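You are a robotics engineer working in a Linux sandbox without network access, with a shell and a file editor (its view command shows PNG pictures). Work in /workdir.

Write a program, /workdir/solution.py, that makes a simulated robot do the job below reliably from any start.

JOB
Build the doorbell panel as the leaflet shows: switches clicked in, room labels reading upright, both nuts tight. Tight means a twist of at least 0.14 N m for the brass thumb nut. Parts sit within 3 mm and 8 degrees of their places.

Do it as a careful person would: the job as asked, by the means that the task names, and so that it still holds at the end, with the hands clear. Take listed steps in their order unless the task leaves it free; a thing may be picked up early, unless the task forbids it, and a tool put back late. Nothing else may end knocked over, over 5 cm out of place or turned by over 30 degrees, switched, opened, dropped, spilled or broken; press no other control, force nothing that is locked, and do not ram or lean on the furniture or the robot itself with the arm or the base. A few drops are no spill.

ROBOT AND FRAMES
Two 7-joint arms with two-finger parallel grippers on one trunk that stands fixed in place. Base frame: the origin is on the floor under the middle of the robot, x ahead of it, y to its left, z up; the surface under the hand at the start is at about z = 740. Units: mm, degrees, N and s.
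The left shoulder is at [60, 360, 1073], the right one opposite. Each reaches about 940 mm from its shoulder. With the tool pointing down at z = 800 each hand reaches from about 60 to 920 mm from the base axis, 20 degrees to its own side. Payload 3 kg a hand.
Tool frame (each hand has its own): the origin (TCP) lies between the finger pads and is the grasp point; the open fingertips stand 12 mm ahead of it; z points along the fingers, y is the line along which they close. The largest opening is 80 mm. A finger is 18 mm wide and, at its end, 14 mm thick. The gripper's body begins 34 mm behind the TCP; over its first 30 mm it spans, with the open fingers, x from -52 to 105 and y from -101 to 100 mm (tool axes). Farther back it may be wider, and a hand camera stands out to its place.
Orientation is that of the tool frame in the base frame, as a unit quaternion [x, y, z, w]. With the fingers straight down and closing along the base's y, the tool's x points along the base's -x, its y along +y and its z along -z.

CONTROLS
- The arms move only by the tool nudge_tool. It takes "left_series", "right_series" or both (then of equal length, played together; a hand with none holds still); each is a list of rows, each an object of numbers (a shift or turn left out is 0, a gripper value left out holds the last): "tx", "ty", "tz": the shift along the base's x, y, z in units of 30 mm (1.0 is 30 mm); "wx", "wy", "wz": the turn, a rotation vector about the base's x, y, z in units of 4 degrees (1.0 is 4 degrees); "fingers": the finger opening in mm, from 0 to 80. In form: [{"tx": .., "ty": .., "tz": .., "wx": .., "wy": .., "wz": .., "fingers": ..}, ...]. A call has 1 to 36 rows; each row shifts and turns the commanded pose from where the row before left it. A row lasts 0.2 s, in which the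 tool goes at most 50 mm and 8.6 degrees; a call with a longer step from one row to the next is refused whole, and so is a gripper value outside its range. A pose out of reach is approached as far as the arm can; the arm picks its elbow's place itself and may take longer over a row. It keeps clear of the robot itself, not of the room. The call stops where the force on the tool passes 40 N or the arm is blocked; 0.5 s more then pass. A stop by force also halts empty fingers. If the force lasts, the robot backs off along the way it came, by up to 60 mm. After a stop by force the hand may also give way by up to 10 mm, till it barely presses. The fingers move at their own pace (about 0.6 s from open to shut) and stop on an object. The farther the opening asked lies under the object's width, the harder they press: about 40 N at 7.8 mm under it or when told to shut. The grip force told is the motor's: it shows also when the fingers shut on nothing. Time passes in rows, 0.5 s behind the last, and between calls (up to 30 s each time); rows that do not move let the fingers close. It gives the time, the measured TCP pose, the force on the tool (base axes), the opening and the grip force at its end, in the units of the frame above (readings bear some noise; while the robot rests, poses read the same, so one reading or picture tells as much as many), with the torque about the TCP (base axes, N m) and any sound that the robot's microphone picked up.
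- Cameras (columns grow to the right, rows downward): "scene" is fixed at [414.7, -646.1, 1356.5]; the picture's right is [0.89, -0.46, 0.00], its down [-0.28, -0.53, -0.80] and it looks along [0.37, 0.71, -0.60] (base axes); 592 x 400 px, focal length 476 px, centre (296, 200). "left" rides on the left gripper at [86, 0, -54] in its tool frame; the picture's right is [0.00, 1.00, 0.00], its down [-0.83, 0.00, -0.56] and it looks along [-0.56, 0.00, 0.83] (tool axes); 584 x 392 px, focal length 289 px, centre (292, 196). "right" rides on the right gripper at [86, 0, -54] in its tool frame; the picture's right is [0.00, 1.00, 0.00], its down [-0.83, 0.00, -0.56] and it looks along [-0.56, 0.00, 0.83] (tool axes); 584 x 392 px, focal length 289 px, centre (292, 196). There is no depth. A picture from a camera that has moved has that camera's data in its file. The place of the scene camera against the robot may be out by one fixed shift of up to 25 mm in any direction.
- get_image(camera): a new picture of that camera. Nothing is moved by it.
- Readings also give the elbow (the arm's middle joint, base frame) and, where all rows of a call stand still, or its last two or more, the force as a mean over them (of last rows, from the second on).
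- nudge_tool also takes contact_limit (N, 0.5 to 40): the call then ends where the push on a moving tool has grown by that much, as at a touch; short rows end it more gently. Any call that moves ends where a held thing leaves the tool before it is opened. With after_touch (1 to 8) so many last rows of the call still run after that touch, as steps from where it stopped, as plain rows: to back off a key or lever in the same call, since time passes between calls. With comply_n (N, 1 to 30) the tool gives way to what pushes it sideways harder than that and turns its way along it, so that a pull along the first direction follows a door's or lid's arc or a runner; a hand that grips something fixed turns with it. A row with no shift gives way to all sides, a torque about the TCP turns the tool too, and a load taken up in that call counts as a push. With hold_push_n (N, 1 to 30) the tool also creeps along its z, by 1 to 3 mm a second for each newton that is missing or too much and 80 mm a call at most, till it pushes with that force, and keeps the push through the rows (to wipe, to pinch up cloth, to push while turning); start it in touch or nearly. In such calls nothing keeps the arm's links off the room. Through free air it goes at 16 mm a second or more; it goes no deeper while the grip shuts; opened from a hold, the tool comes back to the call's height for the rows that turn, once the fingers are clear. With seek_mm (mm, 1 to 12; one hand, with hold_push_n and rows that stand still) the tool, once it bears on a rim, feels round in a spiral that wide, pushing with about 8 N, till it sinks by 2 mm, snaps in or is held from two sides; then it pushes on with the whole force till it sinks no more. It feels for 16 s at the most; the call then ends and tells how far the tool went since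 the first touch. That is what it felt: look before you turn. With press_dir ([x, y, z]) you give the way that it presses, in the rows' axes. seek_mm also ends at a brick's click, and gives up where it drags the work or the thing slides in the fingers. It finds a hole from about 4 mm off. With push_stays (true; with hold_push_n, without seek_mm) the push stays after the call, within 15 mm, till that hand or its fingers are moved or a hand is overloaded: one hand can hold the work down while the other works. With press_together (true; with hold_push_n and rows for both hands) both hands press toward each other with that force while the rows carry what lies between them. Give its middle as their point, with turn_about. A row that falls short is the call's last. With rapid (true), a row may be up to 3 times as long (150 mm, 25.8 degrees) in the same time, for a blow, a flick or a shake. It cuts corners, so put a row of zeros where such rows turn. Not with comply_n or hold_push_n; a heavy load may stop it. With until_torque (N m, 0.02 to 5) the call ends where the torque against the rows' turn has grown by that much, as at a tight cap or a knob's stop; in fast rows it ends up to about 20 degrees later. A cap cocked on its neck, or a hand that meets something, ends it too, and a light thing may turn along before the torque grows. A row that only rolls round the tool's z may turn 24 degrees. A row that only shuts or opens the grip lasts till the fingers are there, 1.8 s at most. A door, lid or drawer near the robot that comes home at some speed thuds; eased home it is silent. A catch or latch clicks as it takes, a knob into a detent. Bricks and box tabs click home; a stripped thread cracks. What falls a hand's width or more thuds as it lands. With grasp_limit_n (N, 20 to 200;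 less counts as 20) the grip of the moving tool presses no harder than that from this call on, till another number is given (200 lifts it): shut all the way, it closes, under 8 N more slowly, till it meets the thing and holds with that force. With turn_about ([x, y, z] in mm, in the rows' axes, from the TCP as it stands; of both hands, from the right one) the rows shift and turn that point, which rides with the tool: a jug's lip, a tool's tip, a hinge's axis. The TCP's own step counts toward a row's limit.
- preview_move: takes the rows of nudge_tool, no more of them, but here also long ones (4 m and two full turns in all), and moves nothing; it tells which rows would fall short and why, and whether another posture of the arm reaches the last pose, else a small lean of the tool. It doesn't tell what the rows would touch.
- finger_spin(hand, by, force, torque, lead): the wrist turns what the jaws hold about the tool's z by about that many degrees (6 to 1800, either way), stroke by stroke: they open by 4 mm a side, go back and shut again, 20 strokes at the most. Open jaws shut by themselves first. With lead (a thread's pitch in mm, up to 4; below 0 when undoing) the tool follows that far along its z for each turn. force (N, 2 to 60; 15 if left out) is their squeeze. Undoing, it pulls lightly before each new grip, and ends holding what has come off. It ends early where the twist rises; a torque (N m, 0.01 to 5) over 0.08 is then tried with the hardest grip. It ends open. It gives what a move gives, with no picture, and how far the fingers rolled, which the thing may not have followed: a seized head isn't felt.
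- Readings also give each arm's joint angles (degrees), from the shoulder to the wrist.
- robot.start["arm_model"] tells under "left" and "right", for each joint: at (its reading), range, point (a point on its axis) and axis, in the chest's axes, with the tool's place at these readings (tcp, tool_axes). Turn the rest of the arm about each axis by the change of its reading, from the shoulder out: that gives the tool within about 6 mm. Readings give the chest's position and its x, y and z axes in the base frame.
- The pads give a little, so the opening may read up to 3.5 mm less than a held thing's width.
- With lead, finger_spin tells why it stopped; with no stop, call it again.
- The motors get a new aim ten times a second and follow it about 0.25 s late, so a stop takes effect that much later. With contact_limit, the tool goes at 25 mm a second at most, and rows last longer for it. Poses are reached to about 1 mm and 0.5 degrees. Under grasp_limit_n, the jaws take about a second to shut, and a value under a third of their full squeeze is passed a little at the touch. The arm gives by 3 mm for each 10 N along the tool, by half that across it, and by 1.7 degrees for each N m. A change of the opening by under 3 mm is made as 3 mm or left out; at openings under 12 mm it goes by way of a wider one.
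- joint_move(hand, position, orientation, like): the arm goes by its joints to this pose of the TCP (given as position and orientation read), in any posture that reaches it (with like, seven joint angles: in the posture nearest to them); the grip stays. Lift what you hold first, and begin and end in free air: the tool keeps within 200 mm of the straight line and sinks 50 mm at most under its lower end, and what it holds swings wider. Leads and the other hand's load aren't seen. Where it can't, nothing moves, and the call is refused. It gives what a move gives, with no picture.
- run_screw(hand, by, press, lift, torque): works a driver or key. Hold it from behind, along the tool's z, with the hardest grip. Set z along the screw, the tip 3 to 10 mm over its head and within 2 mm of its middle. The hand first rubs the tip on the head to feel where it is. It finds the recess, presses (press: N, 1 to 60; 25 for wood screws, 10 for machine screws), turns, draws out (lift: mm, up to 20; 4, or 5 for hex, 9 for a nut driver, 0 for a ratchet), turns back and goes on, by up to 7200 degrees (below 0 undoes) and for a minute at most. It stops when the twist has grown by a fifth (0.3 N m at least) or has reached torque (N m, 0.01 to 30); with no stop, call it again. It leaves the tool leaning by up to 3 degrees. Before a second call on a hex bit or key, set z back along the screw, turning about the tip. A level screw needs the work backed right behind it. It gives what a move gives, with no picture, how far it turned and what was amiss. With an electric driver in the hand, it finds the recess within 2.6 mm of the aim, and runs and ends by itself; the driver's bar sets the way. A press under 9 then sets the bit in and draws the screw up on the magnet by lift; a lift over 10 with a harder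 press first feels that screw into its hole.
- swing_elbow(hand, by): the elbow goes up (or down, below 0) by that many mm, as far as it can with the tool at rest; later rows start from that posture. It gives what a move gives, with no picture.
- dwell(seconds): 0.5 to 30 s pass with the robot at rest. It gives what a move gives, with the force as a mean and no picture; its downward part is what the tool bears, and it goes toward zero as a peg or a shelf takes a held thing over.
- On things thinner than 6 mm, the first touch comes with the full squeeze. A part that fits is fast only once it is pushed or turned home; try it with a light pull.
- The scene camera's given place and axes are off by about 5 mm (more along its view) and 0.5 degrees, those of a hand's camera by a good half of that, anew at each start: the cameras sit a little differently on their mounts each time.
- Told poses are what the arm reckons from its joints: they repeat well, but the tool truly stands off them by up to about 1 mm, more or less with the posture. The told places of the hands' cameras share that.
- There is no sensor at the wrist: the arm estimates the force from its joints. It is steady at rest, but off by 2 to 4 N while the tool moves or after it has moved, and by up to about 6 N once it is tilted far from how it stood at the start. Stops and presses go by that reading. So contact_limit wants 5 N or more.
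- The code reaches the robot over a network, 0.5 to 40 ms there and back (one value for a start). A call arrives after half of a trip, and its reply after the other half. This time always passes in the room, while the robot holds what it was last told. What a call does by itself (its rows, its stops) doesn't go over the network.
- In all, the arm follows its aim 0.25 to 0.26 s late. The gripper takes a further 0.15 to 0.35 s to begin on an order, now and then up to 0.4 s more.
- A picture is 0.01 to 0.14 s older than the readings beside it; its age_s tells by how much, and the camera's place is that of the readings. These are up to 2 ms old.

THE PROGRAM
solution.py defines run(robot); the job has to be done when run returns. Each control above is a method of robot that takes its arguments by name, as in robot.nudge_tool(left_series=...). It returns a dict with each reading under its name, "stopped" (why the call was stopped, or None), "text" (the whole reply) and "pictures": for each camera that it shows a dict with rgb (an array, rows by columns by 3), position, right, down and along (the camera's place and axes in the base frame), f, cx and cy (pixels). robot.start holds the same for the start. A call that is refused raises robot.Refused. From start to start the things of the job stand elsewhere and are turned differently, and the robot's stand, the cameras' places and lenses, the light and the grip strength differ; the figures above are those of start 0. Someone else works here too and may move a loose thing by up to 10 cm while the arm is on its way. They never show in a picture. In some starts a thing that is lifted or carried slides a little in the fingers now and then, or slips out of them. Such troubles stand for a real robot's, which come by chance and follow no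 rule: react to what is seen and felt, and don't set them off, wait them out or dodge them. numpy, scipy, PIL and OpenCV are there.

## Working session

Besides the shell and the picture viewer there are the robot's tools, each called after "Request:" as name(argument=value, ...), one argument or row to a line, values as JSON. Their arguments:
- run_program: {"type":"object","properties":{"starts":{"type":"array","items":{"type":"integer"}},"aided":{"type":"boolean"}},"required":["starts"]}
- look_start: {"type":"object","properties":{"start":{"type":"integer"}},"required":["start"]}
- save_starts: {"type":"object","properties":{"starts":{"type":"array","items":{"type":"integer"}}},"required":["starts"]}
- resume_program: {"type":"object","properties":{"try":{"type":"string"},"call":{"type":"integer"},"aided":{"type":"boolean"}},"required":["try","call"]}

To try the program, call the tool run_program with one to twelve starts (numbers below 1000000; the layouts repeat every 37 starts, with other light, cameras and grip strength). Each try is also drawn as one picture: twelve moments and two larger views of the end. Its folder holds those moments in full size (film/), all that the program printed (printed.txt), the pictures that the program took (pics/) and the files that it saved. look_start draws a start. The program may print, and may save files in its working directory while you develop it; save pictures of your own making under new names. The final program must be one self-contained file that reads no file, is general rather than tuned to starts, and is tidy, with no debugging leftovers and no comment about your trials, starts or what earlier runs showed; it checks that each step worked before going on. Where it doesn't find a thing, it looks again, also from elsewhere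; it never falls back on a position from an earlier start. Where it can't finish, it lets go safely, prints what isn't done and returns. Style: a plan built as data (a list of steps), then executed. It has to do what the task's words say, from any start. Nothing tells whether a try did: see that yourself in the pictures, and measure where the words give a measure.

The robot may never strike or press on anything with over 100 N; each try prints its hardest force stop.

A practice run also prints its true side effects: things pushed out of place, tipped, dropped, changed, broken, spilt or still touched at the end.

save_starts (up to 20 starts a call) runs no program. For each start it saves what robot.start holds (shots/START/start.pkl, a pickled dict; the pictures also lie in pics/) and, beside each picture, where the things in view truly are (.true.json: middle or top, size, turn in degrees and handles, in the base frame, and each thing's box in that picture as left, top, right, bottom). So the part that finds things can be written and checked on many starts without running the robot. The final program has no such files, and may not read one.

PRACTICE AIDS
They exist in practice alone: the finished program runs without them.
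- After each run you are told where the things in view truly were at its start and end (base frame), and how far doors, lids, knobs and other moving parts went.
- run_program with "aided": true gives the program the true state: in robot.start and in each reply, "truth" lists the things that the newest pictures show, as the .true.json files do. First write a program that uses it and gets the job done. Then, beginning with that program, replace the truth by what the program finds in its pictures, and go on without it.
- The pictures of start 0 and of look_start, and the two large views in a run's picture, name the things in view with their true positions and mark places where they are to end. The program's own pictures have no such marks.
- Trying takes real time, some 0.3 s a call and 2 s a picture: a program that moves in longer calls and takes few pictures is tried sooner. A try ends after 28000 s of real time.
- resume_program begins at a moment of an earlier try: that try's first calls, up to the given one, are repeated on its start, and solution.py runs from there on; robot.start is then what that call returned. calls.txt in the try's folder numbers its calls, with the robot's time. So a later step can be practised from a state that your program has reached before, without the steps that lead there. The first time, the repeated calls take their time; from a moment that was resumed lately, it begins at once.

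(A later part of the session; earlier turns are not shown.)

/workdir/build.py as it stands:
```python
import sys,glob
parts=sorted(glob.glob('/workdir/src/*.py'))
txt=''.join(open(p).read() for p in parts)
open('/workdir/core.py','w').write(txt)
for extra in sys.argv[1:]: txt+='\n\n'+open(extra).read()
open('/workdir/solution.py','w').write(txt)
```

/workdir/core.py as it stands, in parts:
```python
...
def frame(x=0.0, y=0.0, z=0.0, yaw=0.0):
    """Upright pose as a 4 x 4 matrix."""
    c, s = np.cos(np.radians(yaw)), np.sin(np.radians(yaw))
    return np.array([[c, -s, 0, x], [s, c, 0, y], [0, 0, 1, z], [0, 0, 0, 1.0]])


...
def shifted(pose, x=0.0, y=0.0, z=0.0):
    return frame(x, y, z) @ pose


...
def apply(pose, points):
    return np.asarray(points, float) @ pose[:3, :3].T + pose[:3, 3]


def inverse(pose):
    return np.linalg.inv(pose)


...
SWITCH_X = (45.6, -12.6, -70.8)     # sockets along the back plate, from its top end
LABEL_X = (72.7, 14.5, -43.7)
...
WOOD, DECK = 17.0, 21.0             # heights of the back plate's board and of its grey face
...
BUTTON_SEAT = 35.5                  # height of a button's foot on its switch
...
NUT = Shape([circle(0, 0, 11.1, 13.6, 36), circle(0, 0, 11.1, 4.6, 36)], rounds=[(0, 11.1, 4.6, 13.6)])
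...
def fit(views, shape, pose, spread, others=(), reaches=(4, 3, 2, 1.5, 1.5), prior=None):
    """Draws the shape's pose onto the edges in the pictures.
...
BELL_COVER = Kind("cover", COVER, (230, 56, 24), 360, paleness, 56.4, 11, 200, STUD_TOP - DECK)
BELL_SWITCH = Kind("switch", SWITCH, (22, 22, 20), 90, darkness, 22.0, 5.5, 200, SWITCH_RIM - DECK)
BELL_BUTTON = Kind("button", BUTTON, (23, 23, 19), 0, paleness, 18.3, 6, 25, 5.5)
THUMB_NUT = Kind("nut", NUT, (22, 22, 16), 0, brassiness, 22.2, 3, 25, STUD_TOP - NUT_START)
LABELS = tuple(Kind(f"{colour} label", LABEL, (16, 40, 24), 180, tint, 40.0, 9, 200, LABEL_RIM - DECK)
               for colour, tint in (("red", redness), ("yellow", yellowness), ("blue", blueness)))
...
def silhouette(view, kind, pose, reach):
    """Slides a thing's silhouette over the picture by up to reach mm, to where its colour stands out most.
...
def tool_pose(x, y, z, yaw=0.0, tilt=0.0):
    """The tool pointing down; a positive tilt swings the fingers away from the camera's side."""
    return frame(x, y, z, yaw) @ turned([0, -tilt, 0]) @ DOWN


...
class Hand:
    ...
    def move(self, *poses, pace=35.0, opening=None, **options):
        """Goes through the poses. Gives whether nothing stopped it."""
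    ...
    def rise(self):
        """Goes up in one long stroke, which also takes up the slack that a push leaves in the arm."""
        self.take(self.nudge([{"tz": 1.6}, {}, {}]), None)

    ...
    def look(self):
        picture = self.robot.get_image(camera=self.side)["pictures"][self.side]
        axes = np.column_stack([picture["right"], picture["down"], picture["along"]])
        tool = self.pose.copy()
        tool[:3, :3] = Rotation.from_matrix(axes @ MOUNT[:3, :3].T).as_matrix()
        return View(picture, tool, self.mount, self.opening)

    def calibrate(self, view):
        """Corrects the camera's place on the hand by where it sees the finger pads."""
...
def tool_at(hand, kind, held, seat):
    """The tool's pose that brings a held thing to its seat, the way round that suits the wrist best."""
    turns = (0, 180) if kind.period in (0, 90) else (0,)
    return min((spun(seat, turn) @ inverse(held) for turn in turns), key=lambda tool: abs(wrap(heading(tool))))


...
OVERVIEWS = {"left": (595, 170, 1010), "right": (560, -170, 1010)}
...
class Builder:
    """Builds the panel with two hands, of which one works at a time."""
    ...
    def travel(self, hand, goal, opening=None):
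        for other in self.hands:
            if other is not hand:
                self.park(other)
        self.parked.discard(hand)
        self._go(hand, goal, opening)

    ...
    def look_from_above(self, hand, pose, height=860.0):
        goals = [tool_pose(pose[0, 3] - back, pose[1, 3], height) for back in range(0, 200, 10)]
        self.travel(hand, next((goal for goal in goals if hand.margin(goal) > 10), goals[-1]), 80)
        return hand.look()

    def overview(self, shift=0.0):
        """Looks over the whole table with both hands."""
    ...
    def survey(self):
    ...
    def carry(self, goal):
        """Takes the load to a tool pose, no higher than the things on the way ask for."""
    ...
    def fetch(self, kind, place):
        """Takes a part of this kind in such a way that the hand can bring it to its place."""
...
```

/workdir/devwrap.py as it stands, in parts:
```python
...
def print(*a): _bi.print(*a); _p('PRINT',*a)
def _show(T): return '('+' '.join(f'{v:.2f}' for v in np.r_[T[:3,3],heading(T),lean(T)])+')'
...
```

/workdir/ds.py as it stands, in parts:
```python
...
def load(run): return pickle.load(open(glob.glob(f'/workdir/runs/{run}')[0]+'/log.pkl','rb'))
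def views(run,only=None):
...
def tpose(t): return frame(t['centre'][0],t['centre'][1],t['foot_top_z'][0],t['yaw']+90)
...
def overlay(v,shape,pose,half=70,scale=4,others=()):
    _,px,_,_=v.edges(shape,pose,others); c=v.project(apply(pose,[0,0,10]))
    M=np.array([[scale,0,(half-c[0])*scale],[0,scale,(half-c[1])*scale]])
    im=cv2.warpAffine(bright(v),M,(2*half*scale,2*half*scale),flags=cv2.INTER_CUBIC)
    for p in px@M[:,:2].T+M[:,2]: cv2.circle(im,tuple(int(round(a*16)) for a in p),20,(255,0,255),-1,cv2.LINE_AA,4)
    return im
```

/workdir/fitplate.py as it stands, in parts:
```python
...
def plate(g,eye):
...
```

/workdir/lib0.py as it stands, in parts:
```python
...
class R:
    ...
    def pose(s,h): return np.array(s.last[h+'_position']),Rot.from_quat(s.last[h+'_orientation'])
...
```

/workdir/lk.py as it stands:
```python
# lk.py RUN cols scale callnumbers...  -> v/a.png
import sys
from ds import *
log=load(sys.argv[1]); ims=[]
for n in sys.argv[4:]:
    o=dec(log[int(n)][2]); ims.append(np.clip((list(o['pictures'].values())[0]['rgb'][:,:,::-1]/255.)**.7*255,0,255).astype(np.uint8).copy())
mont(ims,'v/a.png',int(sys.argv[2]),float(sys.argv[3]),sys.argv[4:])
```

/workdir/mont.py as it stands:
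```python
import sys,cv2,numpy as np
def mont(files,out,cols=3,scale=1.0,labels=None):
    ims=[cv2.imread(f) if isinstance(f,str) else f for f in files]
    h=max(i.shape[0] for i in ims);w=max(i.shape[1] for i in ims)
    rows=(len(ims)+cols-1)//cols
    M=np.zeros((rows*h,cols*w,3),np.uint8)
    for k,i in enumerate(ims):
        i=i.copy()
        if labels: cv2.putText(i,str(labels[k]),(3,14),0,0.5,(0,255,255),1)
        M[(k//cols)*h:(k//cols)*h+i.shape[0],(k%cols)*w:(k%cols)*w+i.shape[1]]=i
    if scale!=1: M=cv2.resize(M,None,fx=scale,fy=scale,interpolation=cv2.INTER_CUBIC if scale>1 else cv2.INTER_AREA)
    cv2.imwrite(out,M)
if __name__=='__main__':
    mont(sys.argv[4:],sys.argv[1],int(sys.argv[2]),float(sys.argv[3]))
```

View /workdir/v/a.png

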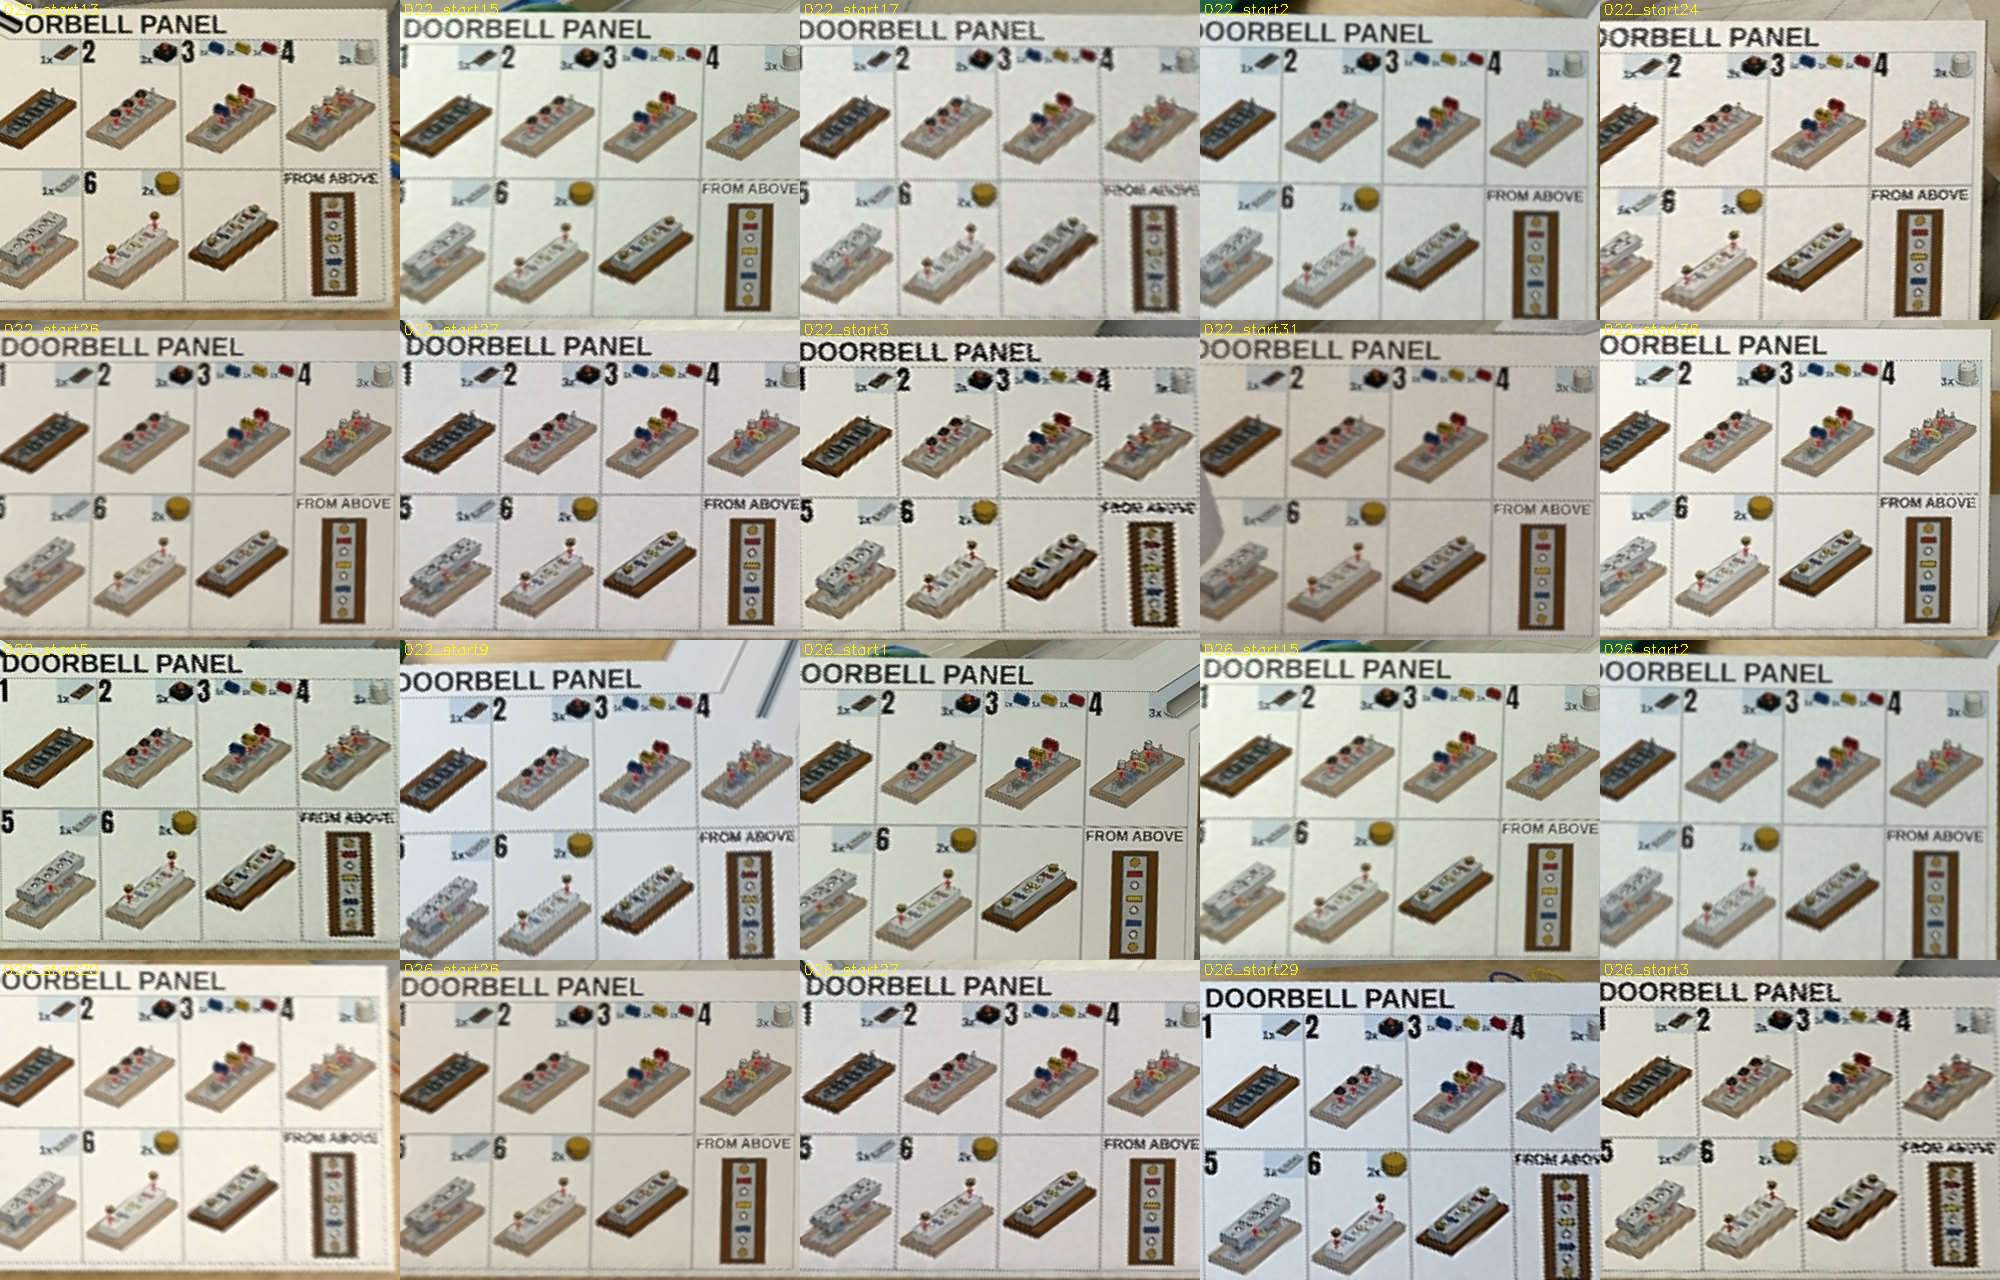

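```bash
cd /workdir && python3 lk.py 029_start35 2 1.1 202 207 209 211 214 221; cat ds.py
```

```text
"""views(run) -> list of (call no, side, View, truth list) from a run's log.pkl, with the cameras calibrated as in the program"""
import pickle,glob,cv2,numpy as np,re
from core import *
from mont import mont
class Fake:
    def __init__(s,start): s.start=start
    def get_image(s,camera): return s.next
def dec(o):
    o=dict(o); o['pictures']={k:{a:(cv2.imdecode(np.frombuffer(b,np.uint8),1) if a=='rgb' else b) for a,b in v.items()} for k,v in o['pictures'].items()}; return o
def load(run): return pickle.load(open(glob.glob(f'/workdir/runs/{run}')[0]+'/log.pkl','rb'))
def views(run,only=None):
    log=load(run); rb=Fake(log[0][2]); H={s:Hand(rb,s) for s in('left','right')}; done=set(); out=[]
    for i,(n,kw,o) in enumerate(log[1:],1):
        if isinstance(o,str) or n=='preview_move': continue
        if n!='get_image':
            for h in H.values(): h.take(o,None)
            continue
        s=kw['camera']
        if s=='scene' or (only is not None and s in done and i not in only): continue
        rb.next=dec(o); v=H[s].look()
        if s not in done:
            if H[s].calibrate(v): done.add(s)
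            v=H[s].look()
        if only is None or i in only: out.append((i,s,v,o.get('truth')))
    return out
def tpose(t): return frame(t['centre'][0],t['centre'][1],t['foot_top_z'][0],t['yaw']+90)
def bright(v): return np.clip((v.rgb[:,:,::-1]/255.)**.7*255,0,255).astype(np.uint8).copy()
def overlay(v,shape,pose,half=70,scale=4,others=()):
    _,px,_,_=v.edges(shape,pose,others); c=v.project(apply(pose,[0,0,10]))
    M=np.array([[scale,0,(half-c[0])*scale],[0,scale,(half-c[1])*scale]])
    im=cv2.warpAffine(bright(v),M,(2*half*scale,2*half*scale),flags=cv2.INTER_CUBIC)
    for p in px@M[:,:2].T+M[:,2]: cv2.circle(im,tuple(int(round(a*16)) for a in p),20,(255,0,255),-1,cv2.LINE_AA,4)
    return im
```

View /workdir/v/a.png

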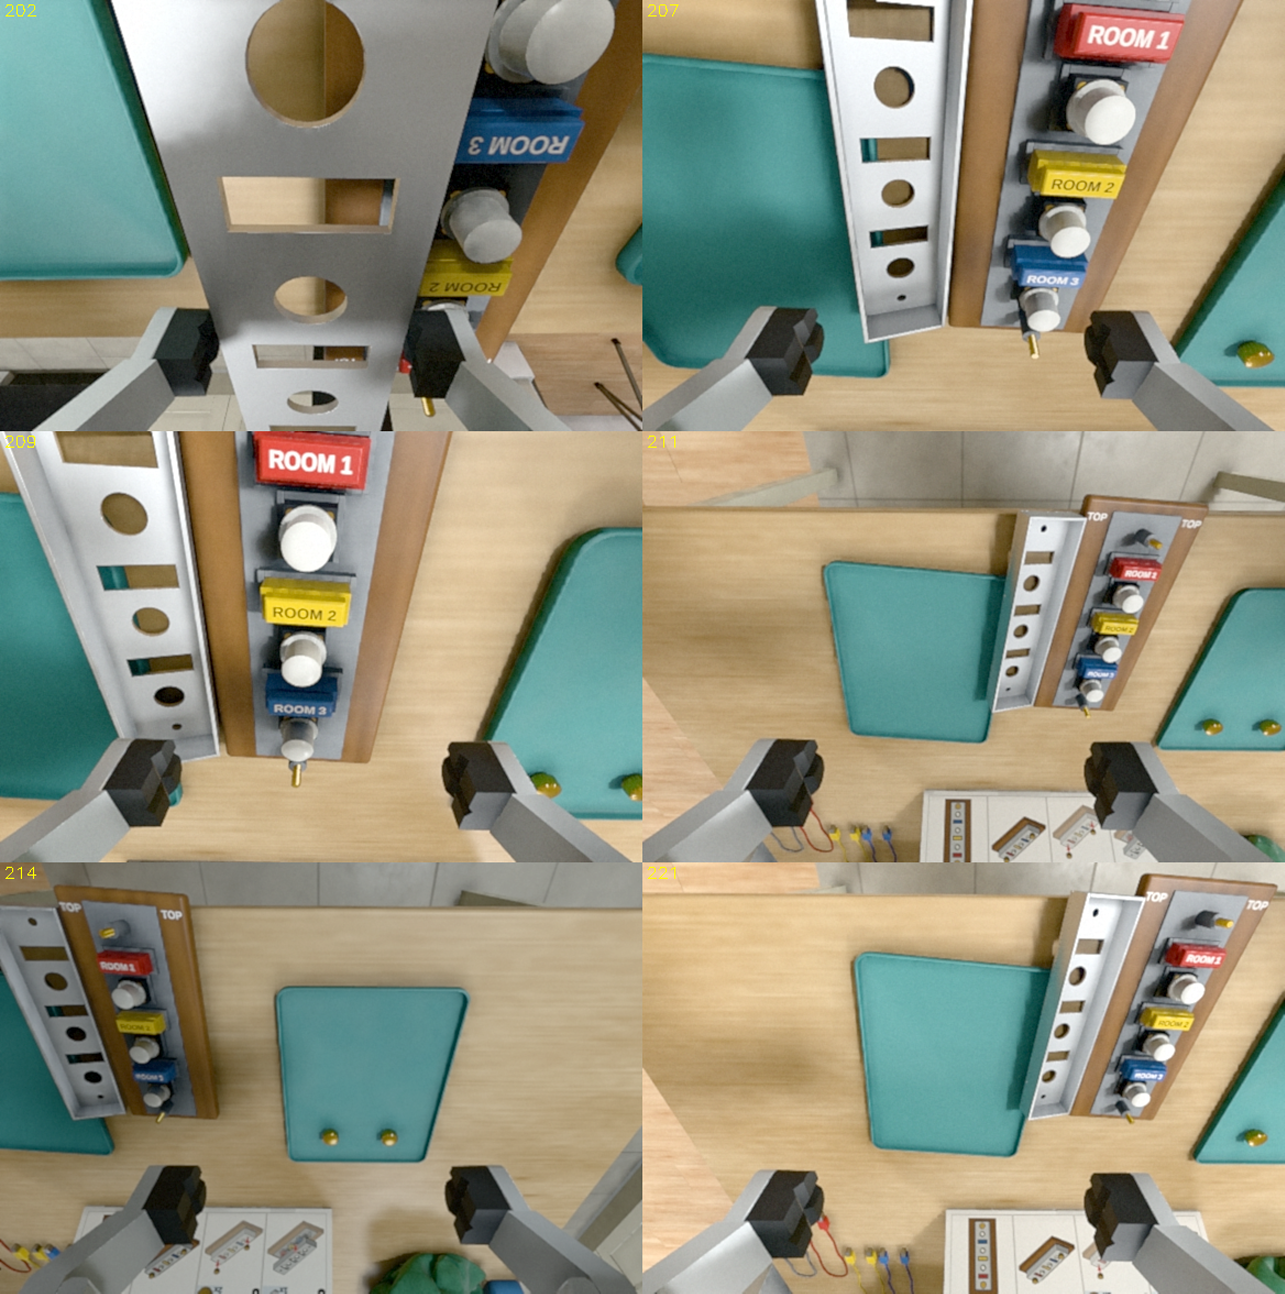

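```bash
cd /workdir && ls runs | wc -l; for r in $(ls -d runs/*); do if [ -f $r/trace.txt ]; then n=$(grep -c "^> mount" $r/trace.txt); s=$(grep "^PRINT.*slipped" $r/trace.txt | sed 's/PRINT //' | tr '\n' ';'); [ $n -ge 8 ] && echo "$r $n $s"; fi; done | awk '{t++; if (NF>2) {print; s++}} END{print t, s}'
```

```text
83
runs/022_start2 15 put the cover on: the cover slipped out of the fingers;
runs/022_start26 13 set nut 2 on its stud: the nut slipped out of the fingers;
runs/022_start5 16 set nut 2 on its stud: the nut slipped out of the fingers;
runs/022_start9 15 set nut 2 on its stud: the nut slipped out of the fingers;
runs/026_start26 14 put the cover on: the cover slipped out of the fingers;set nut 2 on its stud: the nut slipped out of the fingers;
runs/029_start35 14 put the cover on: the cover slipped out of the fingers;
runs/029_start391 13 set nut 2 on its stud: the nut slipped out of the fingers;
40 7
```

```bash
cd /workdir && awk '/> mount nut -100/{f=1} f' runs/029_start388/trace.txt | head -120 | cut -c1-220
```

```text
> mount nut -100.30 51.00 function
> hand_for (555.47 -82.03 810.91 -0.00 0.00)
< hand_for  right
     choose nut(819.72 210.99 743.91 0.00 0.00) left(819.72 210.99 758.91 -0.00 0.00) o44 c0.0
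   #268 t531.0 nudge r [479.8, -399.8, 980.4] F[-0.4, 1.0, 2.2] w37.1 g0.0  
   #269 t534.4 nudge l [819.8, 212.1, 817.7] F[-2.1, -0.4, 0.3] w60.5 g0.0  
   #270 look
     notice nut[820,210,744]q0.61
     choose nut(820.24 210.18 743.87 0.00 0.00) left(820.24 210.18 758.87 -0.00 0.00) o44 c0.0
> grasp nut(820.24 210.18 743.87 0.00 0.00) left(820.24 210.18 758.87 -0.00 0.00) o44 c0.0
   #271 t539.4 nudge l [820.7, 210.5, 783.9] F[-1.8, 0.6, -0.2] w44.1 g0.0  
   #272 look
> lower left (820.67 210.41 758.87 -0.00 0.00)
   #273 t541.4 nudge l [820.5, 211.0, 759.1] F[0.3, 1.0, -1.0] w44.1 g0.1 {'contact_limit': 8} 
   #274 t543.3 nudge l [820.9, 210.7, 758.9] F[-0.4, 2.5, -1.0] w21.3 g24.1 {'grasp_limit_n': 25} 
< grasp  True
     grasp q0.58 sh0.55 (820.67 210.41 743.87 0.00 0.00) held(0.20 0.00 15.03 -0.00 0.11)
> align (-100.30 0.00 51.00 -0.00 0.00)
   #275 t545.1 nudge l [820.0, 211.1, 818.1] F[-1.2, -0.3, -1.8] w21.3 g24.6  
   #276 t549.8 nudge l [557.0, -80.6, 818.1] F[-1.2, 0.2, -2.2] w21.3 g24.5  
   #277 t550.8 nudge l [557.1, -80.8, 816.4] F[-1.1, 0.7, -1.7] w21.3 g24.4  
   #278 look
     inspect_load q0.58 sh0.61 (556.88 -81.02 802.31 6.91 0.32) held(0.15 -0.15 14.09 -0.00 0.11)
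     plate (655.75 -69.21 740.28 7.36 0.00) q0.45 sh0.66
   #279 t552.1 nudge l [557.4, -80.8, 813.9] F[-0.6, -0.2, -2.2] w21.3 g24.9  
< align  (556.43 -81.89 805.36 7.36 0.11)
   #280 t553.9 nudge l [557.6, -81.2, 805.5] F[0.2, -0.7, 0.5] w21.3 g23.7 {'contact_limit': 6} stopped in row 5 (left hand): the force on the tool changed by as much as was asked
   #281 t555.2 nudge l [557.6, -81.3, 805.5] F[0.0, -0.5, 0.2] w34.3 g0.1  
   #282 t556.3 nudge l [557.7, -81.1, 853.5] F[-0.8, 0.2, 0.3] w34.3 g0.1  
   #283 look
     plate (655.42 -69.14 740.66 7.02 0.00) q0.47 sh0.69
   #284 t558.2 nudge l [555.7, -81.2, 859.6] F[-0.6, 0.4, 0.4] w80.1 g0.1  
   #285 look
     plate (655.13 -68.86 740.51 7.00 0.00) q0.49 sh0.70
     sits q0.49 sh0.60 (556.97 -81.35 791.26 7.00 0.00) rel(-98.96 -0.44 50.74 0.00 0.00)
   #286 look
     notice nut[561,-82,785]q0.71
< mount RAISED Setback('the nut is not seen in its place')
PRINT set nut 2 on its stud: the nut is not seen in its place
> recover
> refind_plate left
   #287 t571.1 nudge l [655.2, -68.8, 860.0] F[-2.1, 0.2, -0.5] w80.1 g0.1  
   #288 look
     plate (655.23 -69.01 740.63 7.06 0.00) q0.61 sh0.80
> mount nut -100.30 51.00 function
> hand_for (555.69 -81.34 811.64 -0.00 0.00)
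< hand_for  left
     choose nut(561.12 -81.54 785.22 0.00 0.00) left(561.12 -81.54 800.22 -0.00 0.00) o44 c0.0
   #289 t573.5 nudge l [560.5, -82.0, 845.6] F[0.8, -0.4, -2.1] w59.1 g0.1  
   #290 look
     notice nut[562,-82,785]q0.67
     choose nut(561.59 -81.92 785.13 -0.00 0.00) left(561.59 -81.92 800.13 -0.00 0.00) o44 c0.0
> grasp nut(561.59 -81.92 785.13 -0.00 0.00) left(561.59 -81.92 800.13 -0.00 0.00) o44 c0.0
   #291 t584.9 nudge l [561.7, -82.0, 824.1] F[-1.2, -0.6, -0.1] w44.1 g0.1  
   #292 look
> lower left (562.77 -82.41 800.13 -0.00 0.00)
   #293 t586.9 nudge l [563.0, -82.3, 800.7] F[-1.4, 0.5, -0.6] w44.1 g0.1 {'contact_limit': 8} 
   #294 t588.8 nudge l [562.9, -82.2, 800.6] F[-1.0, 3.2, 0.2] w21.3 g25.0 {'grasp_limit_n': 25} 
< grasp  True
     grasp q0.53 sh0.48 (562.77 -82.41 785.23 -0.00 0.00) held(0.13 0.00 15.37 0.00 0.34)
> align (-100.30 0.00 51.00 -0.00 0.00)
   #295 t590.0 nudge l [563.2, -83.0, 816.9] F[-0.8, -0.1, -0.9] w21.3 g24.7  
   #296 t590.9 nudge l [555.6, -81.6, 817.1] F[0.0, 0.3, 0.4] w21.3 g24.4  
   #297 look
     inspect_load q0.53 sh0.39 (555.50 -81.91 803.10 7.06 0.08) held(0.13 -0.23 14.00 0.00 0.34)
< align RAISED Setback('the nut sits askew in the fingers')
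< mount RAISED Setback('the nut sits askew in the fingers')
PRINT set nut 2 on its stud: the nut sits askew in the fingers
> recover
> unload
> set_down (590.13 -199.77 754.00 -0.00 0.00)
   #298 t593.3 nudge l [589.4, -199.5, 818.5] F[-1.0, 0.3, -0.5] w21.3 g24.9  
   #299 t595.0 nudge l [590.1, -199.3, 760.8] F[-1.6, 0.1, 0.6] w21.3 g24.7  
   #300 t596.6 nudge l [590.3, -199.5, 753.2] F[-1.5, -1.5, -0.5] w21.3 g24.9 {'contact_limit': 5} 
   #301 t597.7 nudge l [590.3, -199.6, 753.2] F[-1.5, -1.5, -0.2] w34.3 g0.1  
   #302 t598.9 nudge l [590.2, -199.7, 801.0] F[-2.7, -1.7, -1.0] w34.3 g0.1  
> refind_plate left
   #303 t599.8 nudge l [590.6, -200.2, 835.6] F[-1.1, -0.4, -0.9] w34.3 g0.1  
   #304 t601.8 nudge l [654.9, -68.5, 859.5] F[-0.9, -0.1, -1.9] w79.4 g0.1  
   #305 look
     plate (652.11 -70.00 740.61 7.21 0.00) q0.66 sh0.84
> mount nut -100.30 51.00 function
> hand_for (552.60 -82.60 811.61 -0.00 0.00)
< hand_for  left
     choose nut(590.16 -199.76 740.00 0.23 0.00) right(590.16 -199.76 755.00 -0.00 0.00) o44 c0.0
   #306 t606.1 nudge l [479.2, 400.7, 980.1] F[-1.4, -0.2, -1.5] w79.4 g0.0  
   #307 t608.7 nudge r [590.3, -199.2, 818.6] F[-1.1, 0.0, -0.2] w60.2 g0.1  
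   #308 look
     notice nut[584,-200,740]q0.70
     choose nut(583.95 -199.84 739.97 0.00 0.00) right(583.95 -199.84 754.97 -0.00 0.00) o44 c0.0
> grasp nut(583.95 -199.84 739.97 0.00 0.00) right(583.95 -199.84 754.97 -0.00 0.00) o44 c0.0
   #309 t619.9 nudge r [584.5, -199.9, 779.5] F[-1.0, 0.9, 0.2] w44.1 g0.0  
   #310 look
> lower right (584.52 -199.73 754.97 -0.00 0.00)
   #311 t621.8 nudge r [584.5, -199.9, 755.3] F[0.8, 1.3, 1.1] w44.1 g0.0 {'contact_limit': 8} 
   #312 t624.0 nudge r [584.4, -199.9, 755.3] F[0.8, 1.1, 1.2] w21.3 g24.8 {'grasp_limit_n': 25} 
< grasp  True
     grasp q0.64 sh0.94 (584.52 -199.73 740.17 0.00 0.00) held(-0.06 0.00 15.13 0.00 0.23)
> align (-100.30 0.00 51.00 -0.00 0.00)
   #313 t625.9 nudge r [584.3, -199.9, 818.7] F[-0.4, 0.6, -1.1] w21.3 g24.1  
   #314 t628.1 nudge r [551.7, -82.8, 818.6] F[-1.6, -0.2, -0.7] w21.3 g23.8  
   #315 t629.0 nudge r [552.0, -83.0, 817.1] F[-1.9, -0.4, -0.2] w21.3 g24.5  
   #316 look
     inspect_load q0.64 sh0.81 (552.02 -83.08 802.27 7.03 0.16) held(0.06 -0.04 14.83 0.00 0.23)
     plate (652.03 -69.82 739.87 7.19 0.00) q0.68 sh0.86
   #317 t630.4 nudge r [552.2, -82.8, 813.8] F[-0.5, 0.0, 0.6] w21.3 g24.6  
< align  (552.51 -82.34 805.70 7.19 0.23)
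   #318 t632.1 nudge r [553.0, -82.2, 806.3] F[-0.1, 1.1, -0.4] w21.0 g23.4 {'contact_limit': 6} stopped in row 5 (right hand): the force on the tool changed by as much as was asked
   #319 t633.5 nudge r [553.0, -82.2, 806.3] F[-0.2, 1.1, -0.5] w33.9 g0.1  
   #320 t634.6 nudge r [552.7, -82.0, 853.8] F[-1.3, -1.0, -0.9] w33.9 g0.0  
   #321 look
     plate (651.51 -69.74 739.66 7.11 0.00) q0.60 sh0.80
     sits q0.60 sh0.81 (552.88 -82.29 790.88 7.11 0.00) rel(-99.43 -0.25 51.22 0.00 0.00)
> tighten -100.30
> hand_for (551.98 -82.15 802.00 7.11 0.00)
< hand_for  right
   #322 t636.0 nudge r [551.9, -82.6, 822.5] F[-1.4, -0.5, 0.1] w43.0 g0.0  
   #323 look
     plate (651.92 -69.99 739.51 7.15 0.00) q0.60 sh0.78
> free_sweep right (552.40 -82.48 802.00 7.15 0.00) 31.20
```

```bash
cd /workdir && cat > t30.py <<'EOF'
from ds import *
ims=[]
V={i:(s,v,t) for i,s,v,t in views('029_start388',{272,278,283,285,292,297,316,321})}
for i,(s,v,t) in V.items():
    print(i,s,np.round((inverse(v.tool)@v.camera)[:3,3],1), v.focal)
    nuts=[x for x in t if 'nut' in x['name']]
    n=min(nuts,key=lambda x:np.hypot(*(np.array(x['centre'][:2])-v.tool[:2,3])))
    print('   ',n['centre'],n['foot_top_z'])
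    p,sh=fit([v],NUT,tpose(n),(2,2,2,.01,.01,.01),(),(4,3,2,1.5))
    print('   ',np.round(p[:3,3],2),sh, silhouette(v,THUMB_NUT,p,0).quality)
    ims.append(overlay(v,NUT,p,70,3))
mont(ims,'v/a.png',4,1,[str(i) for i in V])
EOF
python3 t30.py
```

```text
272 left [ 85.2   0.6 -54. ] 288.8
    [820.0, 210.0, 752.0] [744.0, 760.0]
    [818.7  210.24 746.54] 0.6935483870967742 0.722435712814331
278 left [ 85.2   0.6 -54. ] 288.8
    [556.0, -81.0, 810.0] [802.0, 818.0]
    [556.41 -81.05 802.63] 0.6388888888888888 0.6358857154846191
283 left [ 85.2   0.6 -54. ] 288.8
    [557.0, -81.0, 799.0] [791.0, 807.0]
    [558.61 -81.41 789.22] 0.7741935483870968 0.7410950064659119
285 left [ 85.2   0.6 -54. ] 288.8
    [557.0, -81.0, 799.0] [791.0, 807.0]
    [558.72 -81.52 788.61] 0.8548387096774194 0.7452844977378845
292 left [ 85.2   0.6 -54. ] 288.8
    [557.0, -81.0, 799.0] [791.0, 807.0]
    [557.9  -81.56 790.44] 0.8064516129032258 0.7627015113830566
297 left [ 85.2   0.6 -54. ] 288.8
    [550.0, -82.0, 816.0] [807.0, 824.0]
    [550.51 -82.3  807.85] 0.7222222222222222 0.6619594693183899
316 right [ 85.1  -2.3 -57.5] 288.8
    [552.0, -83.0, 810.0] [802.0, 818.0]
    [551.97 -83.03 802.33] 0.75 0.6601915955543518
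321 right [ 85.1  -2.3 -57.5] 288.8
    [554.0, -83.0, 799.0] [791.0, 807.0]
    [553.54 -82.19 790.24] 0.8360655737704918 0.7346066832542419
```

View /workdir/v/a.png

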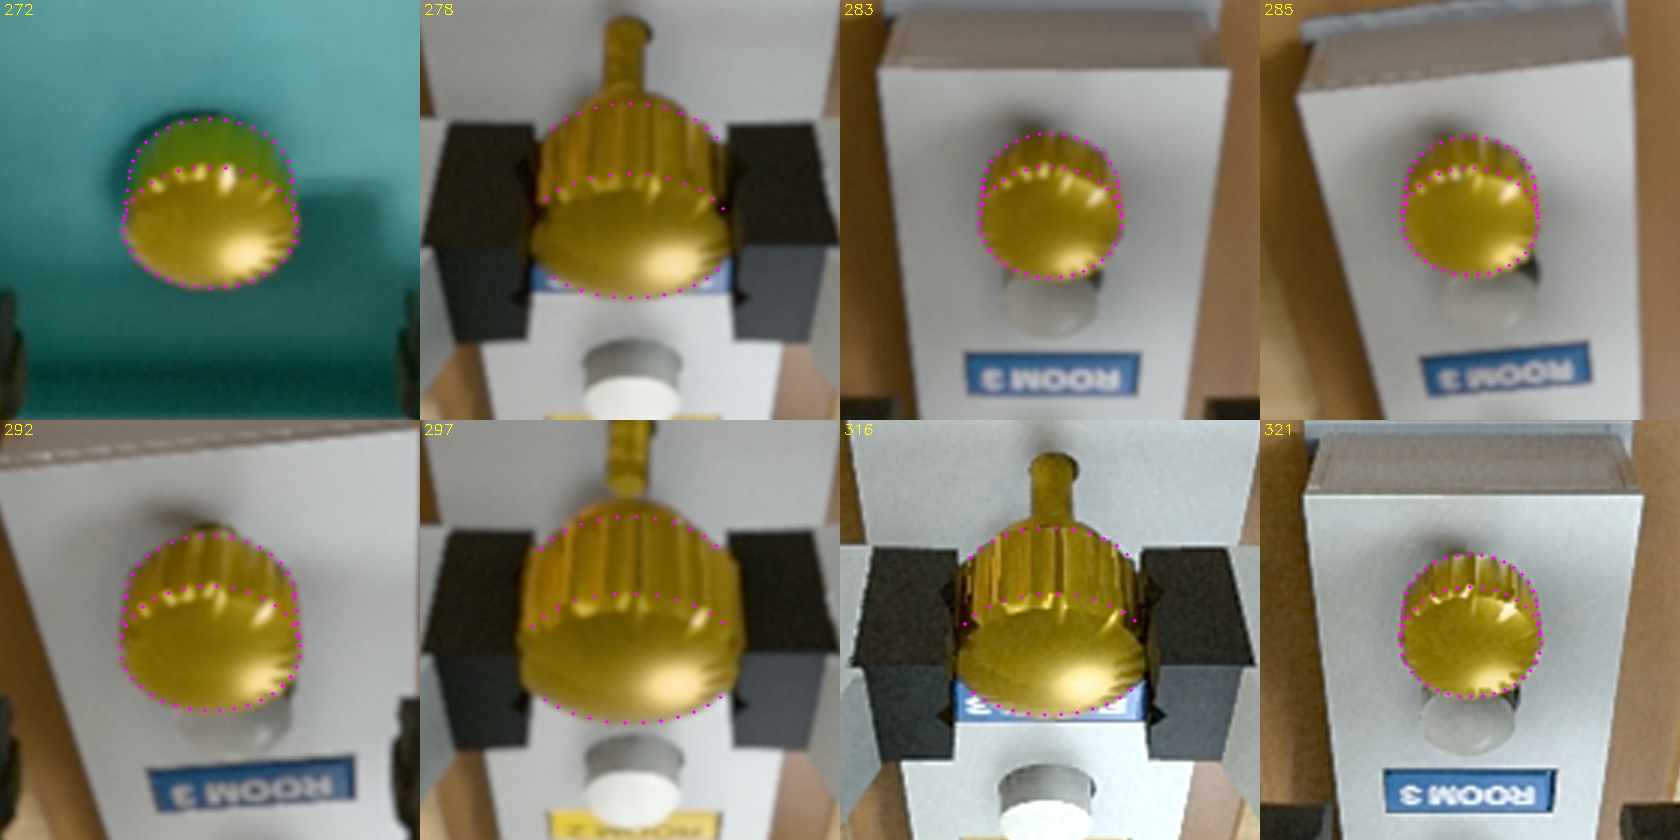

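```bash
cd /workdir && cat > t31.py <<'EOF'
from ds import *
log=load('029_start35')
for i in (194,207,211):
    print([t for t in log[i][2]['truth'] if 'cover' in t['name'] and 'tray' not in t['name']])
EOF
python3 t31.py; cat exp9.py; grep -h "^     sits" runs/02[69]_*/trace.txt | awk '{print $3}' | sort | uniq -c | head -30
```

```text
[{'name': 'bell cover', 'centre': [724.0, -256.0, 756.0], 'size': [56.0, 230.0, 24.0], 'yaw': -95.0, 'tilt': 0, 'foot_top_z': [744.0, 768.0]}]
[{'name': 'bell cover', 'centre': [656.0, -99.0, 760.0], 'size': [56.0, 230.0, 24.0], 'yaw': -94.0, 'tilt': 163, 'foot_top_z': [740.0, 780.0]}]
[{'name': 'bell cover', 'centre': [656.0, -99.0, 760.0], 'size': [56.0, 230.0, 24.0], 'yaw': -94.0, 'tilt': 163, 'foot_top_z': [740.0, 780.0]}]
def _exp(robot):
    b=Builder(robot); b.survey(); rng=np.random.default_rng(int(robot.start['left_position'][0]*10)); B=b.bench
    kinds=[BELL_SWITCH,BELL_BUTTON,THUMB_NUT,LABELS[rng.integers(3)]]*2
    for n,kind in enumerate(kinds):
        try:
            t=b.find(kind)
            if t.kind.tipped: continue
            R=B.relief(2,t); hands=sorted(b.hands,key=lambda h:h in b.parked)
            g=next((g for g in grips(hands,t,(30,20,10,0)[:1],False) if g.fits(R,g.tool)),None) or next((g for g in grips(hands,t,(0,),False) if g.fits(R,g.tool)),None)
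            if g is None or not b.grasp(t,g): continue
            h=g.hand; h.move(shifted(h.aim,z=70)); flip=n>=4 and kind not in LABELS
            spots=list(islice(free_spots(B,t,frame(rng.uniform(640,720),h.outward*rng.uniform(100,330),0)),400))
            goal=next(G for G in (tool_pose(*s[:2,3],s[2,3]+(62 if flip else 27),rng.uniform(-170,60)*h.outward,-80 if flip else -58) for s in spots) if h.margin(G)>15 and R.headroom(G,underside(g.width,g.opening))>2)
            h.move(shifted(goal,z=850-goal[2,3])); h.move(goal,contact_limit=8); h.jaws(g.width+25); b.load=None; h.rise()
            B.strays.add(kind.name); B.notice(b.look_from_above(h,goal)); key=kind.name.split()[0]
            def truth(p):
                tr=next(l[2]['truth'] for l in robot.log[::-1] if l[0]=='get_image')
                c=[x for x in tr if key in x['name'] and 'tray' not in x['name'] and x['centre'][2]>700]
                return min(c,key=lambda x:np.hypot(*(x['centre'][:2]-p[:2,3])),default=dict(centre=[0,0,0],tilt=-1))
            x=truth(goal); _p('LIES',kind.name,x['centre'],x['tilt']); at=frame(*x['centre']); seat=tool_pose(600,200*h.outward,780)@DOWN
            for k in range(5):
                c=[u for u in B.loose if u.kind.name==kind.name and apart(u.pose,at)<60]
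                if not c: _p('RESULT lost'); break
                t=min(c,key=lambda u:apart(u.pose,at)); first=b.choose(t,seat); t=first and b.look_at(t,first); x=truth(at)
                _p('RESULT',k,kind.name,'true',x['centre'],x['tilt'],'seen',t and _fmt(t))
                if t and not t.kind.tipped: break
                g=t and b.choose(t,seat)
                if g and g.hand is first.hand and b.grasp(t,g): b.set_down(g.stop); at=g.stop
                elif not t: B.notice(b.look_from_above(b.hand_for(tool_pose(*at[:2,3],860)),at))
        except (Setback,StopIteration) as e:
            _p('RESULT SB',repr(e))
            if b.load: b.let_go()
    b.withdraw()
_run=_exp
      1 sh0.60
      1 sh0.61
      4 sh0.66
      2 sh0.69
      1 sh0.71
      2 sh0.72
      3 sh0.73
      8 sh0.74
      8 sh0.76
      8 sh0.77
      6 sh0.79
      5 sh0.80
      9 sh0.81
      9 sh0.82
      4 sh0.83
     10 sh0.84
     15 sh0.85
      7 sh0.86
     12 sh0.87
      2 sh0.88
     18 sh0.89
     16 sh0.90
      8 sh0.91
     16 sh0.92
     20 sh0.93
     21 sh0.94
     20 sh0.95
     21 sh0.96
     14 sh0.97
     10 sh0.98
```

```bash
cd /workdir && cat ed.py sm.py; for r in 022_start2 026_start26; do grep -B6 -A3 "cover slipped out of the fingers')" runs/$r/trace.txt | head -8 | cut -c1-200; grep "choose cover" runs/$r/trace.txt | cut -c1-150; done
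```

```text
def sub(p,a,b):
    p='/workdir/src/'+[f for f in __import__('os').listdir('/workdir/src') if f[0]==p][0] if len(p)==1 else p
    s=open(p).read(); assert s.count(a)==1,(p,s.count(a),a); open(p,'w').write(s.replace(a,b))
def between(p,a,b,new):
    p='/workdir/src/'+[f for f in __import__('os').listdir('/workdir/src') if f[0]==p][0]
    s=open(p).read(); i=s.index(a); j=s.index(b,i); open(p,'w').write(s[:i]+new+s[j:])
# sm.py RUNGLOB : short summary of traces
import sys,glob,re
for d in sorted(glob.glob('runs/'+sys.argv[1])):
    L=open(d+'/trace.txt').read().split('\n'); print('==',d,[l for l in L if l.startswith('   #')][-1][:22])
    out=[]
    for l in L:
        if l.startswith('> mount'): out.append('\n '+l.split()[2][:3])
        elif l.startswith('> tighten'): out.append('\n tig')
        elif l.startswith('> set_down'): out.append('relay')
        elif 'twist' in l and l.startswith('     twist'): out.append(l.split()[1].replace('0.','.'))
        elif 'hold_push_n' in l: out.append(('p' if 'comply' in l else 'rub')+re.search(r"hold_push_n': (\d+)",l).group(1)+('!' if 'snap' in l else ''))
        elif 'heard' in l: out.append('['+l[l.index('heard'):][:30]+']')
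        elif 'left the tool' in l: out.append('SLIP')
        elif 'stopped' in l and 'contact_limit' not in l: out.append('STOP'+l.split()[0])
        elif l.startswith('     inspect_load'): m=re.search(r'sh(\S+).*held\((\S+) (\S+) (\S+) (\S+)',l); d=(float(m[2])-g[0],float(m[4])-g[1]); out.append(f'in{m[1]}({d[0]:.1f},{d[1]:.1f})' if float(m[1])<.7 or max(map(abs,d))>1.4 else 'i')
        elif l.startswith('     grasp'): m=re.search(r'held\((\S+) (\S+) (\S+)',l); g=m and (float(m[1]),float(m[3])); out+=['gone']*(not m)
        elif l.startswith('     plate'): q=float(re.search(r'q(\S+)',l)[1]); out+=[f'P{q}']*(q<.42)
        elif l.startswith('     sits'): q=float(re.search(r'sh(\S+)',l)[1]); out+=[f's{q}']*(q<.75)
        elif l.startswith('PRINT') or 'RAISED' in l and 'Miss' in l or 'REFUSED' in l or 'Error' in l: out.append('<<'+l[:110]+'>>')
    print(' '.join(out).replace('\n ',' | '))
> align (0.00 0.00 21.00 0.00 0.00)
   #272 t498.6 nudge r [733.3, -308.5, 812.5] F[-1.2, 0.5, -0.1] w7.7 g0.1  stopped in row 4 (right hand): the held thing left the tool
   #273 t499.8 nudge r [732.8, -307.9, 861.0] F[-1.0, 0.0, 2.1] w0.0 g32.5  
   #274 t500.9 nudge r [732.7, -309.2, 859.2] F[-0.9, -0.5, 1.4] w80.0 g0.1  
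   #275 look
     notice nut[819,210,744]q0.78 nut[820,130,744]q0.69 but[843,563,740]q0.38
< align RAISED Setback('the cover slipped out of the fingers')
< mount RAISED Setback('the cover slipped out of the fingers')
     choose cover(731.79 -308.82 744.99 -8.67 0.00) right(731.79 -308.82 767.99 -8.67 0.00) o78 c0.3
     choose cover(732.26 -308.01 744.35 -8.64 0.00) right(732.26 -308.01 767.35 -8.64 0.00) o78 c0.3
     choose cover(731.38 -309.09 744.92 -8.70 0.00) right(731.38 -309.09 767.92 -8.70 0.00) o78 c0.3
     choose cover(731.99 -308.45 744.32 -8.71 0.00) right(731.99 -308.45 767.32 -8.71 0.00) o78 c0.3
> align (0.00 0.00 21.00 -0.00 0.00)
   #185 t285.0 nudge r [704.2, -359.5, 825.9] F[1.4, 0.8, -1.4] w40.1 g0.1  stopped in row 6 (right hand): the held thing left the tool
   #186 t286.2 nudge r [704.0, -359.1, 873.8] F[1.8, 0.7, 0.1] w0.0 g26.0  
   #187 t287.6 nudge r [704.2, -359.6, 859.7] F[0.6, 0.5, -0.2] w79.6 g0.0  
   #188 look
     notice nut[819,109,744]q0.78 nut[819,29,744]q0.69
< align RAISED Setback('the cover slipped out of the fingers')
< mount RAISED Setback('the cover slipped out of the fingers')
     choose cover(704.37 -358.55 745.45 -7.37 0.00) right(704.37 -358.55 768.45 -7.37 0.00) o78 c0.2
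     choose cover(703.99 -359.68 744.69 -7.36 0.00) right(703.99 -359.68 767.69 -7.36 0.00) o78 c0.2
     choose cover(703.45 -364.97 745.41 -5.52 0.00) right(703.45 -364.97 768.41 -5.52 0.00) o78 c0.2
     choose cover(703.19 -366.08 744.77 -5.58 0.00) right(703.19 -366.08 767.77 -5.58 0.00) o78 c0.2
```

```bash
cd /workdir && for r in 029_start376 029_start380 029_start384 029_start393; do grep -B3 -A4 "^> mount cover" runs/$r/trace.txt | cut -c1-150; done
cat > exp11.py <<'EOF'
def _preset(b):
    b.bench.mounted=[(BELL_SWITCH,frame(x,0,DECK)) for x in SWITCH_X]+[(k,frame(x,0,DECK)) for k,x in zip(LABELS,LABEL_X)]+[(BELL_BUTTON,frame(x,0,BUTTON_SEAT)) for x in SWITCH_X]
def _exp(robot):
    n=int(open('/tmp/ctr').read()); open('/tmp/ctr','w').write(str(n+1))
    off=[10,20,30,42,55,70,110,-20,-35,25,35,15][n%12]
    b=Builder(robot); _preset(b); B=b.bench
    for h in b.hands: b.travel(h,tool_pose(*OVERVIEWS[h.side]),80); h.calibrate(h.look()) and b.calibrated.add(h)
    b.survey(); place=frame(0,0,DECK); b.fetch(BELL_COVER,place); h=b.load.hand
    goal=shifted(tool_at(h,BELL_COVER,b.load.held,B.plate@place),z=40); side=np.sign(apply(inverse(goal),h.pose[:3,3])[1])
    b.carry(goal@frame(y=side*(off+45)))
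    h.move(goal@frame(y=side*(off-15)),pace=15,opening=80); b.load=None; h.rise()
    at=goal@frame(y=side*off*1.5)
    b.look_from_above(h,at); b.look_from_above(h,shifted(at,-40,70),900); b.look_from_above(h,shifted(at,-40,-70),900); b.overview()
    tr=next(l[2]['truth'] for l in robot.log[::-1] if l[0]=='get_image')
    print(off,[t for t in tr if t['name']=='bell cover'],_show(B.plate))
_run=_exp
EOF
echo 0 > /tmp/ctr; python3 build.py devwrap.py exp11.py
```

```text
   #179 look
     plate (647.58 -44.17 740.37 4.46 0.00) q0.64 sh0.87
     sits q0.64 sh0.94 (576.89 -49.67 775.86 4.46 0.00) rel(-70.90 0.01 35.50 0.00 0.00)
> mount cover 0.00 21.00 function
> hand_for (647.58 -44.17 781.37 -0.00 0.00)
< hand_for  left
     choose cover(743.35 -292.11 743.85 14.40 0.00) right(743.35 -292.11 766.85 14.40 0.00) o78 c0.5
   #180 t315.9 nudge l [479.4, 400.3, 980.2] F[-0.2, -0.2, -0.5] w30.0 g0.0  
   #174 look
     plate (655.83 -61.33 739.25 2.07 0.00) q0.62 sh0.86
     sits q0.62 sh0.91 (585.23 -63.73 774.82 2.07 0.00) rel(-70.65 0.15 35.57 0.00 0.00)
> mount cover 0.00 21.00 function
> hand_for (655.84 -61.33 780.25 -0.00 0.00)
< hand_for  left
     choose cover(727.68 -319.74 743.71 15.38 0.00) right(727.68 -319.74 766.71 15.38 0.00) o78 c0.5
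   #175 t301.1 nudge l [479.1, 399.8, 979.1] F[0.9, 0.2, -0.5] w30.2 g0.0  
   #175 look
     plate (642.06 -23.36 739.35 -5.97 0.00) q0.55 sh0.79
     sits q0.55 sh0.91 (571.42 -16.00 775.31 -5.97 0.00) rel(-71.02 -0.04 35.96 0.00 0.00)
> mount cover 0.00 21.00 function
> hand_for (642.06 -23.36 780.35 -0.00 0.00)
< hand_for  left
     choose cover(716.72 -275.24 743.89 -0.94 0.00) right(716.72 -275.24 766.89 -0.94 0.00) o78 c0.0
   #176 t303.2 nudge l [480.9, 399.8, 979.7] F[0.6, -0.6, -3.2] w29.8 g0.0  
   #171 look
     plate (643.75 27.23 740.33 -173.80 0.00) q0.58 sh0.81
     sits q0.58 sh0.89 (713.46 34.82 776.78 -173.80 0.00) rel(-70.13 -0.01 36.45 0.00 0.00)
> mount cover 0.00 21.00 function
> hand_for (643.75 27.23 781.33 -0.00 0.00)
< hand_for  left
     choose cover(714.65 -223.68 745.76 8.80 0.00) right(714.65 -223.68 768.76 8.80 0.00) o78 c0.3
   #172 t309.0 nudge l [479.2, 400.5, 979.9] F[-0.3, -0.8, 0.6] w29.8 g0.1  
```

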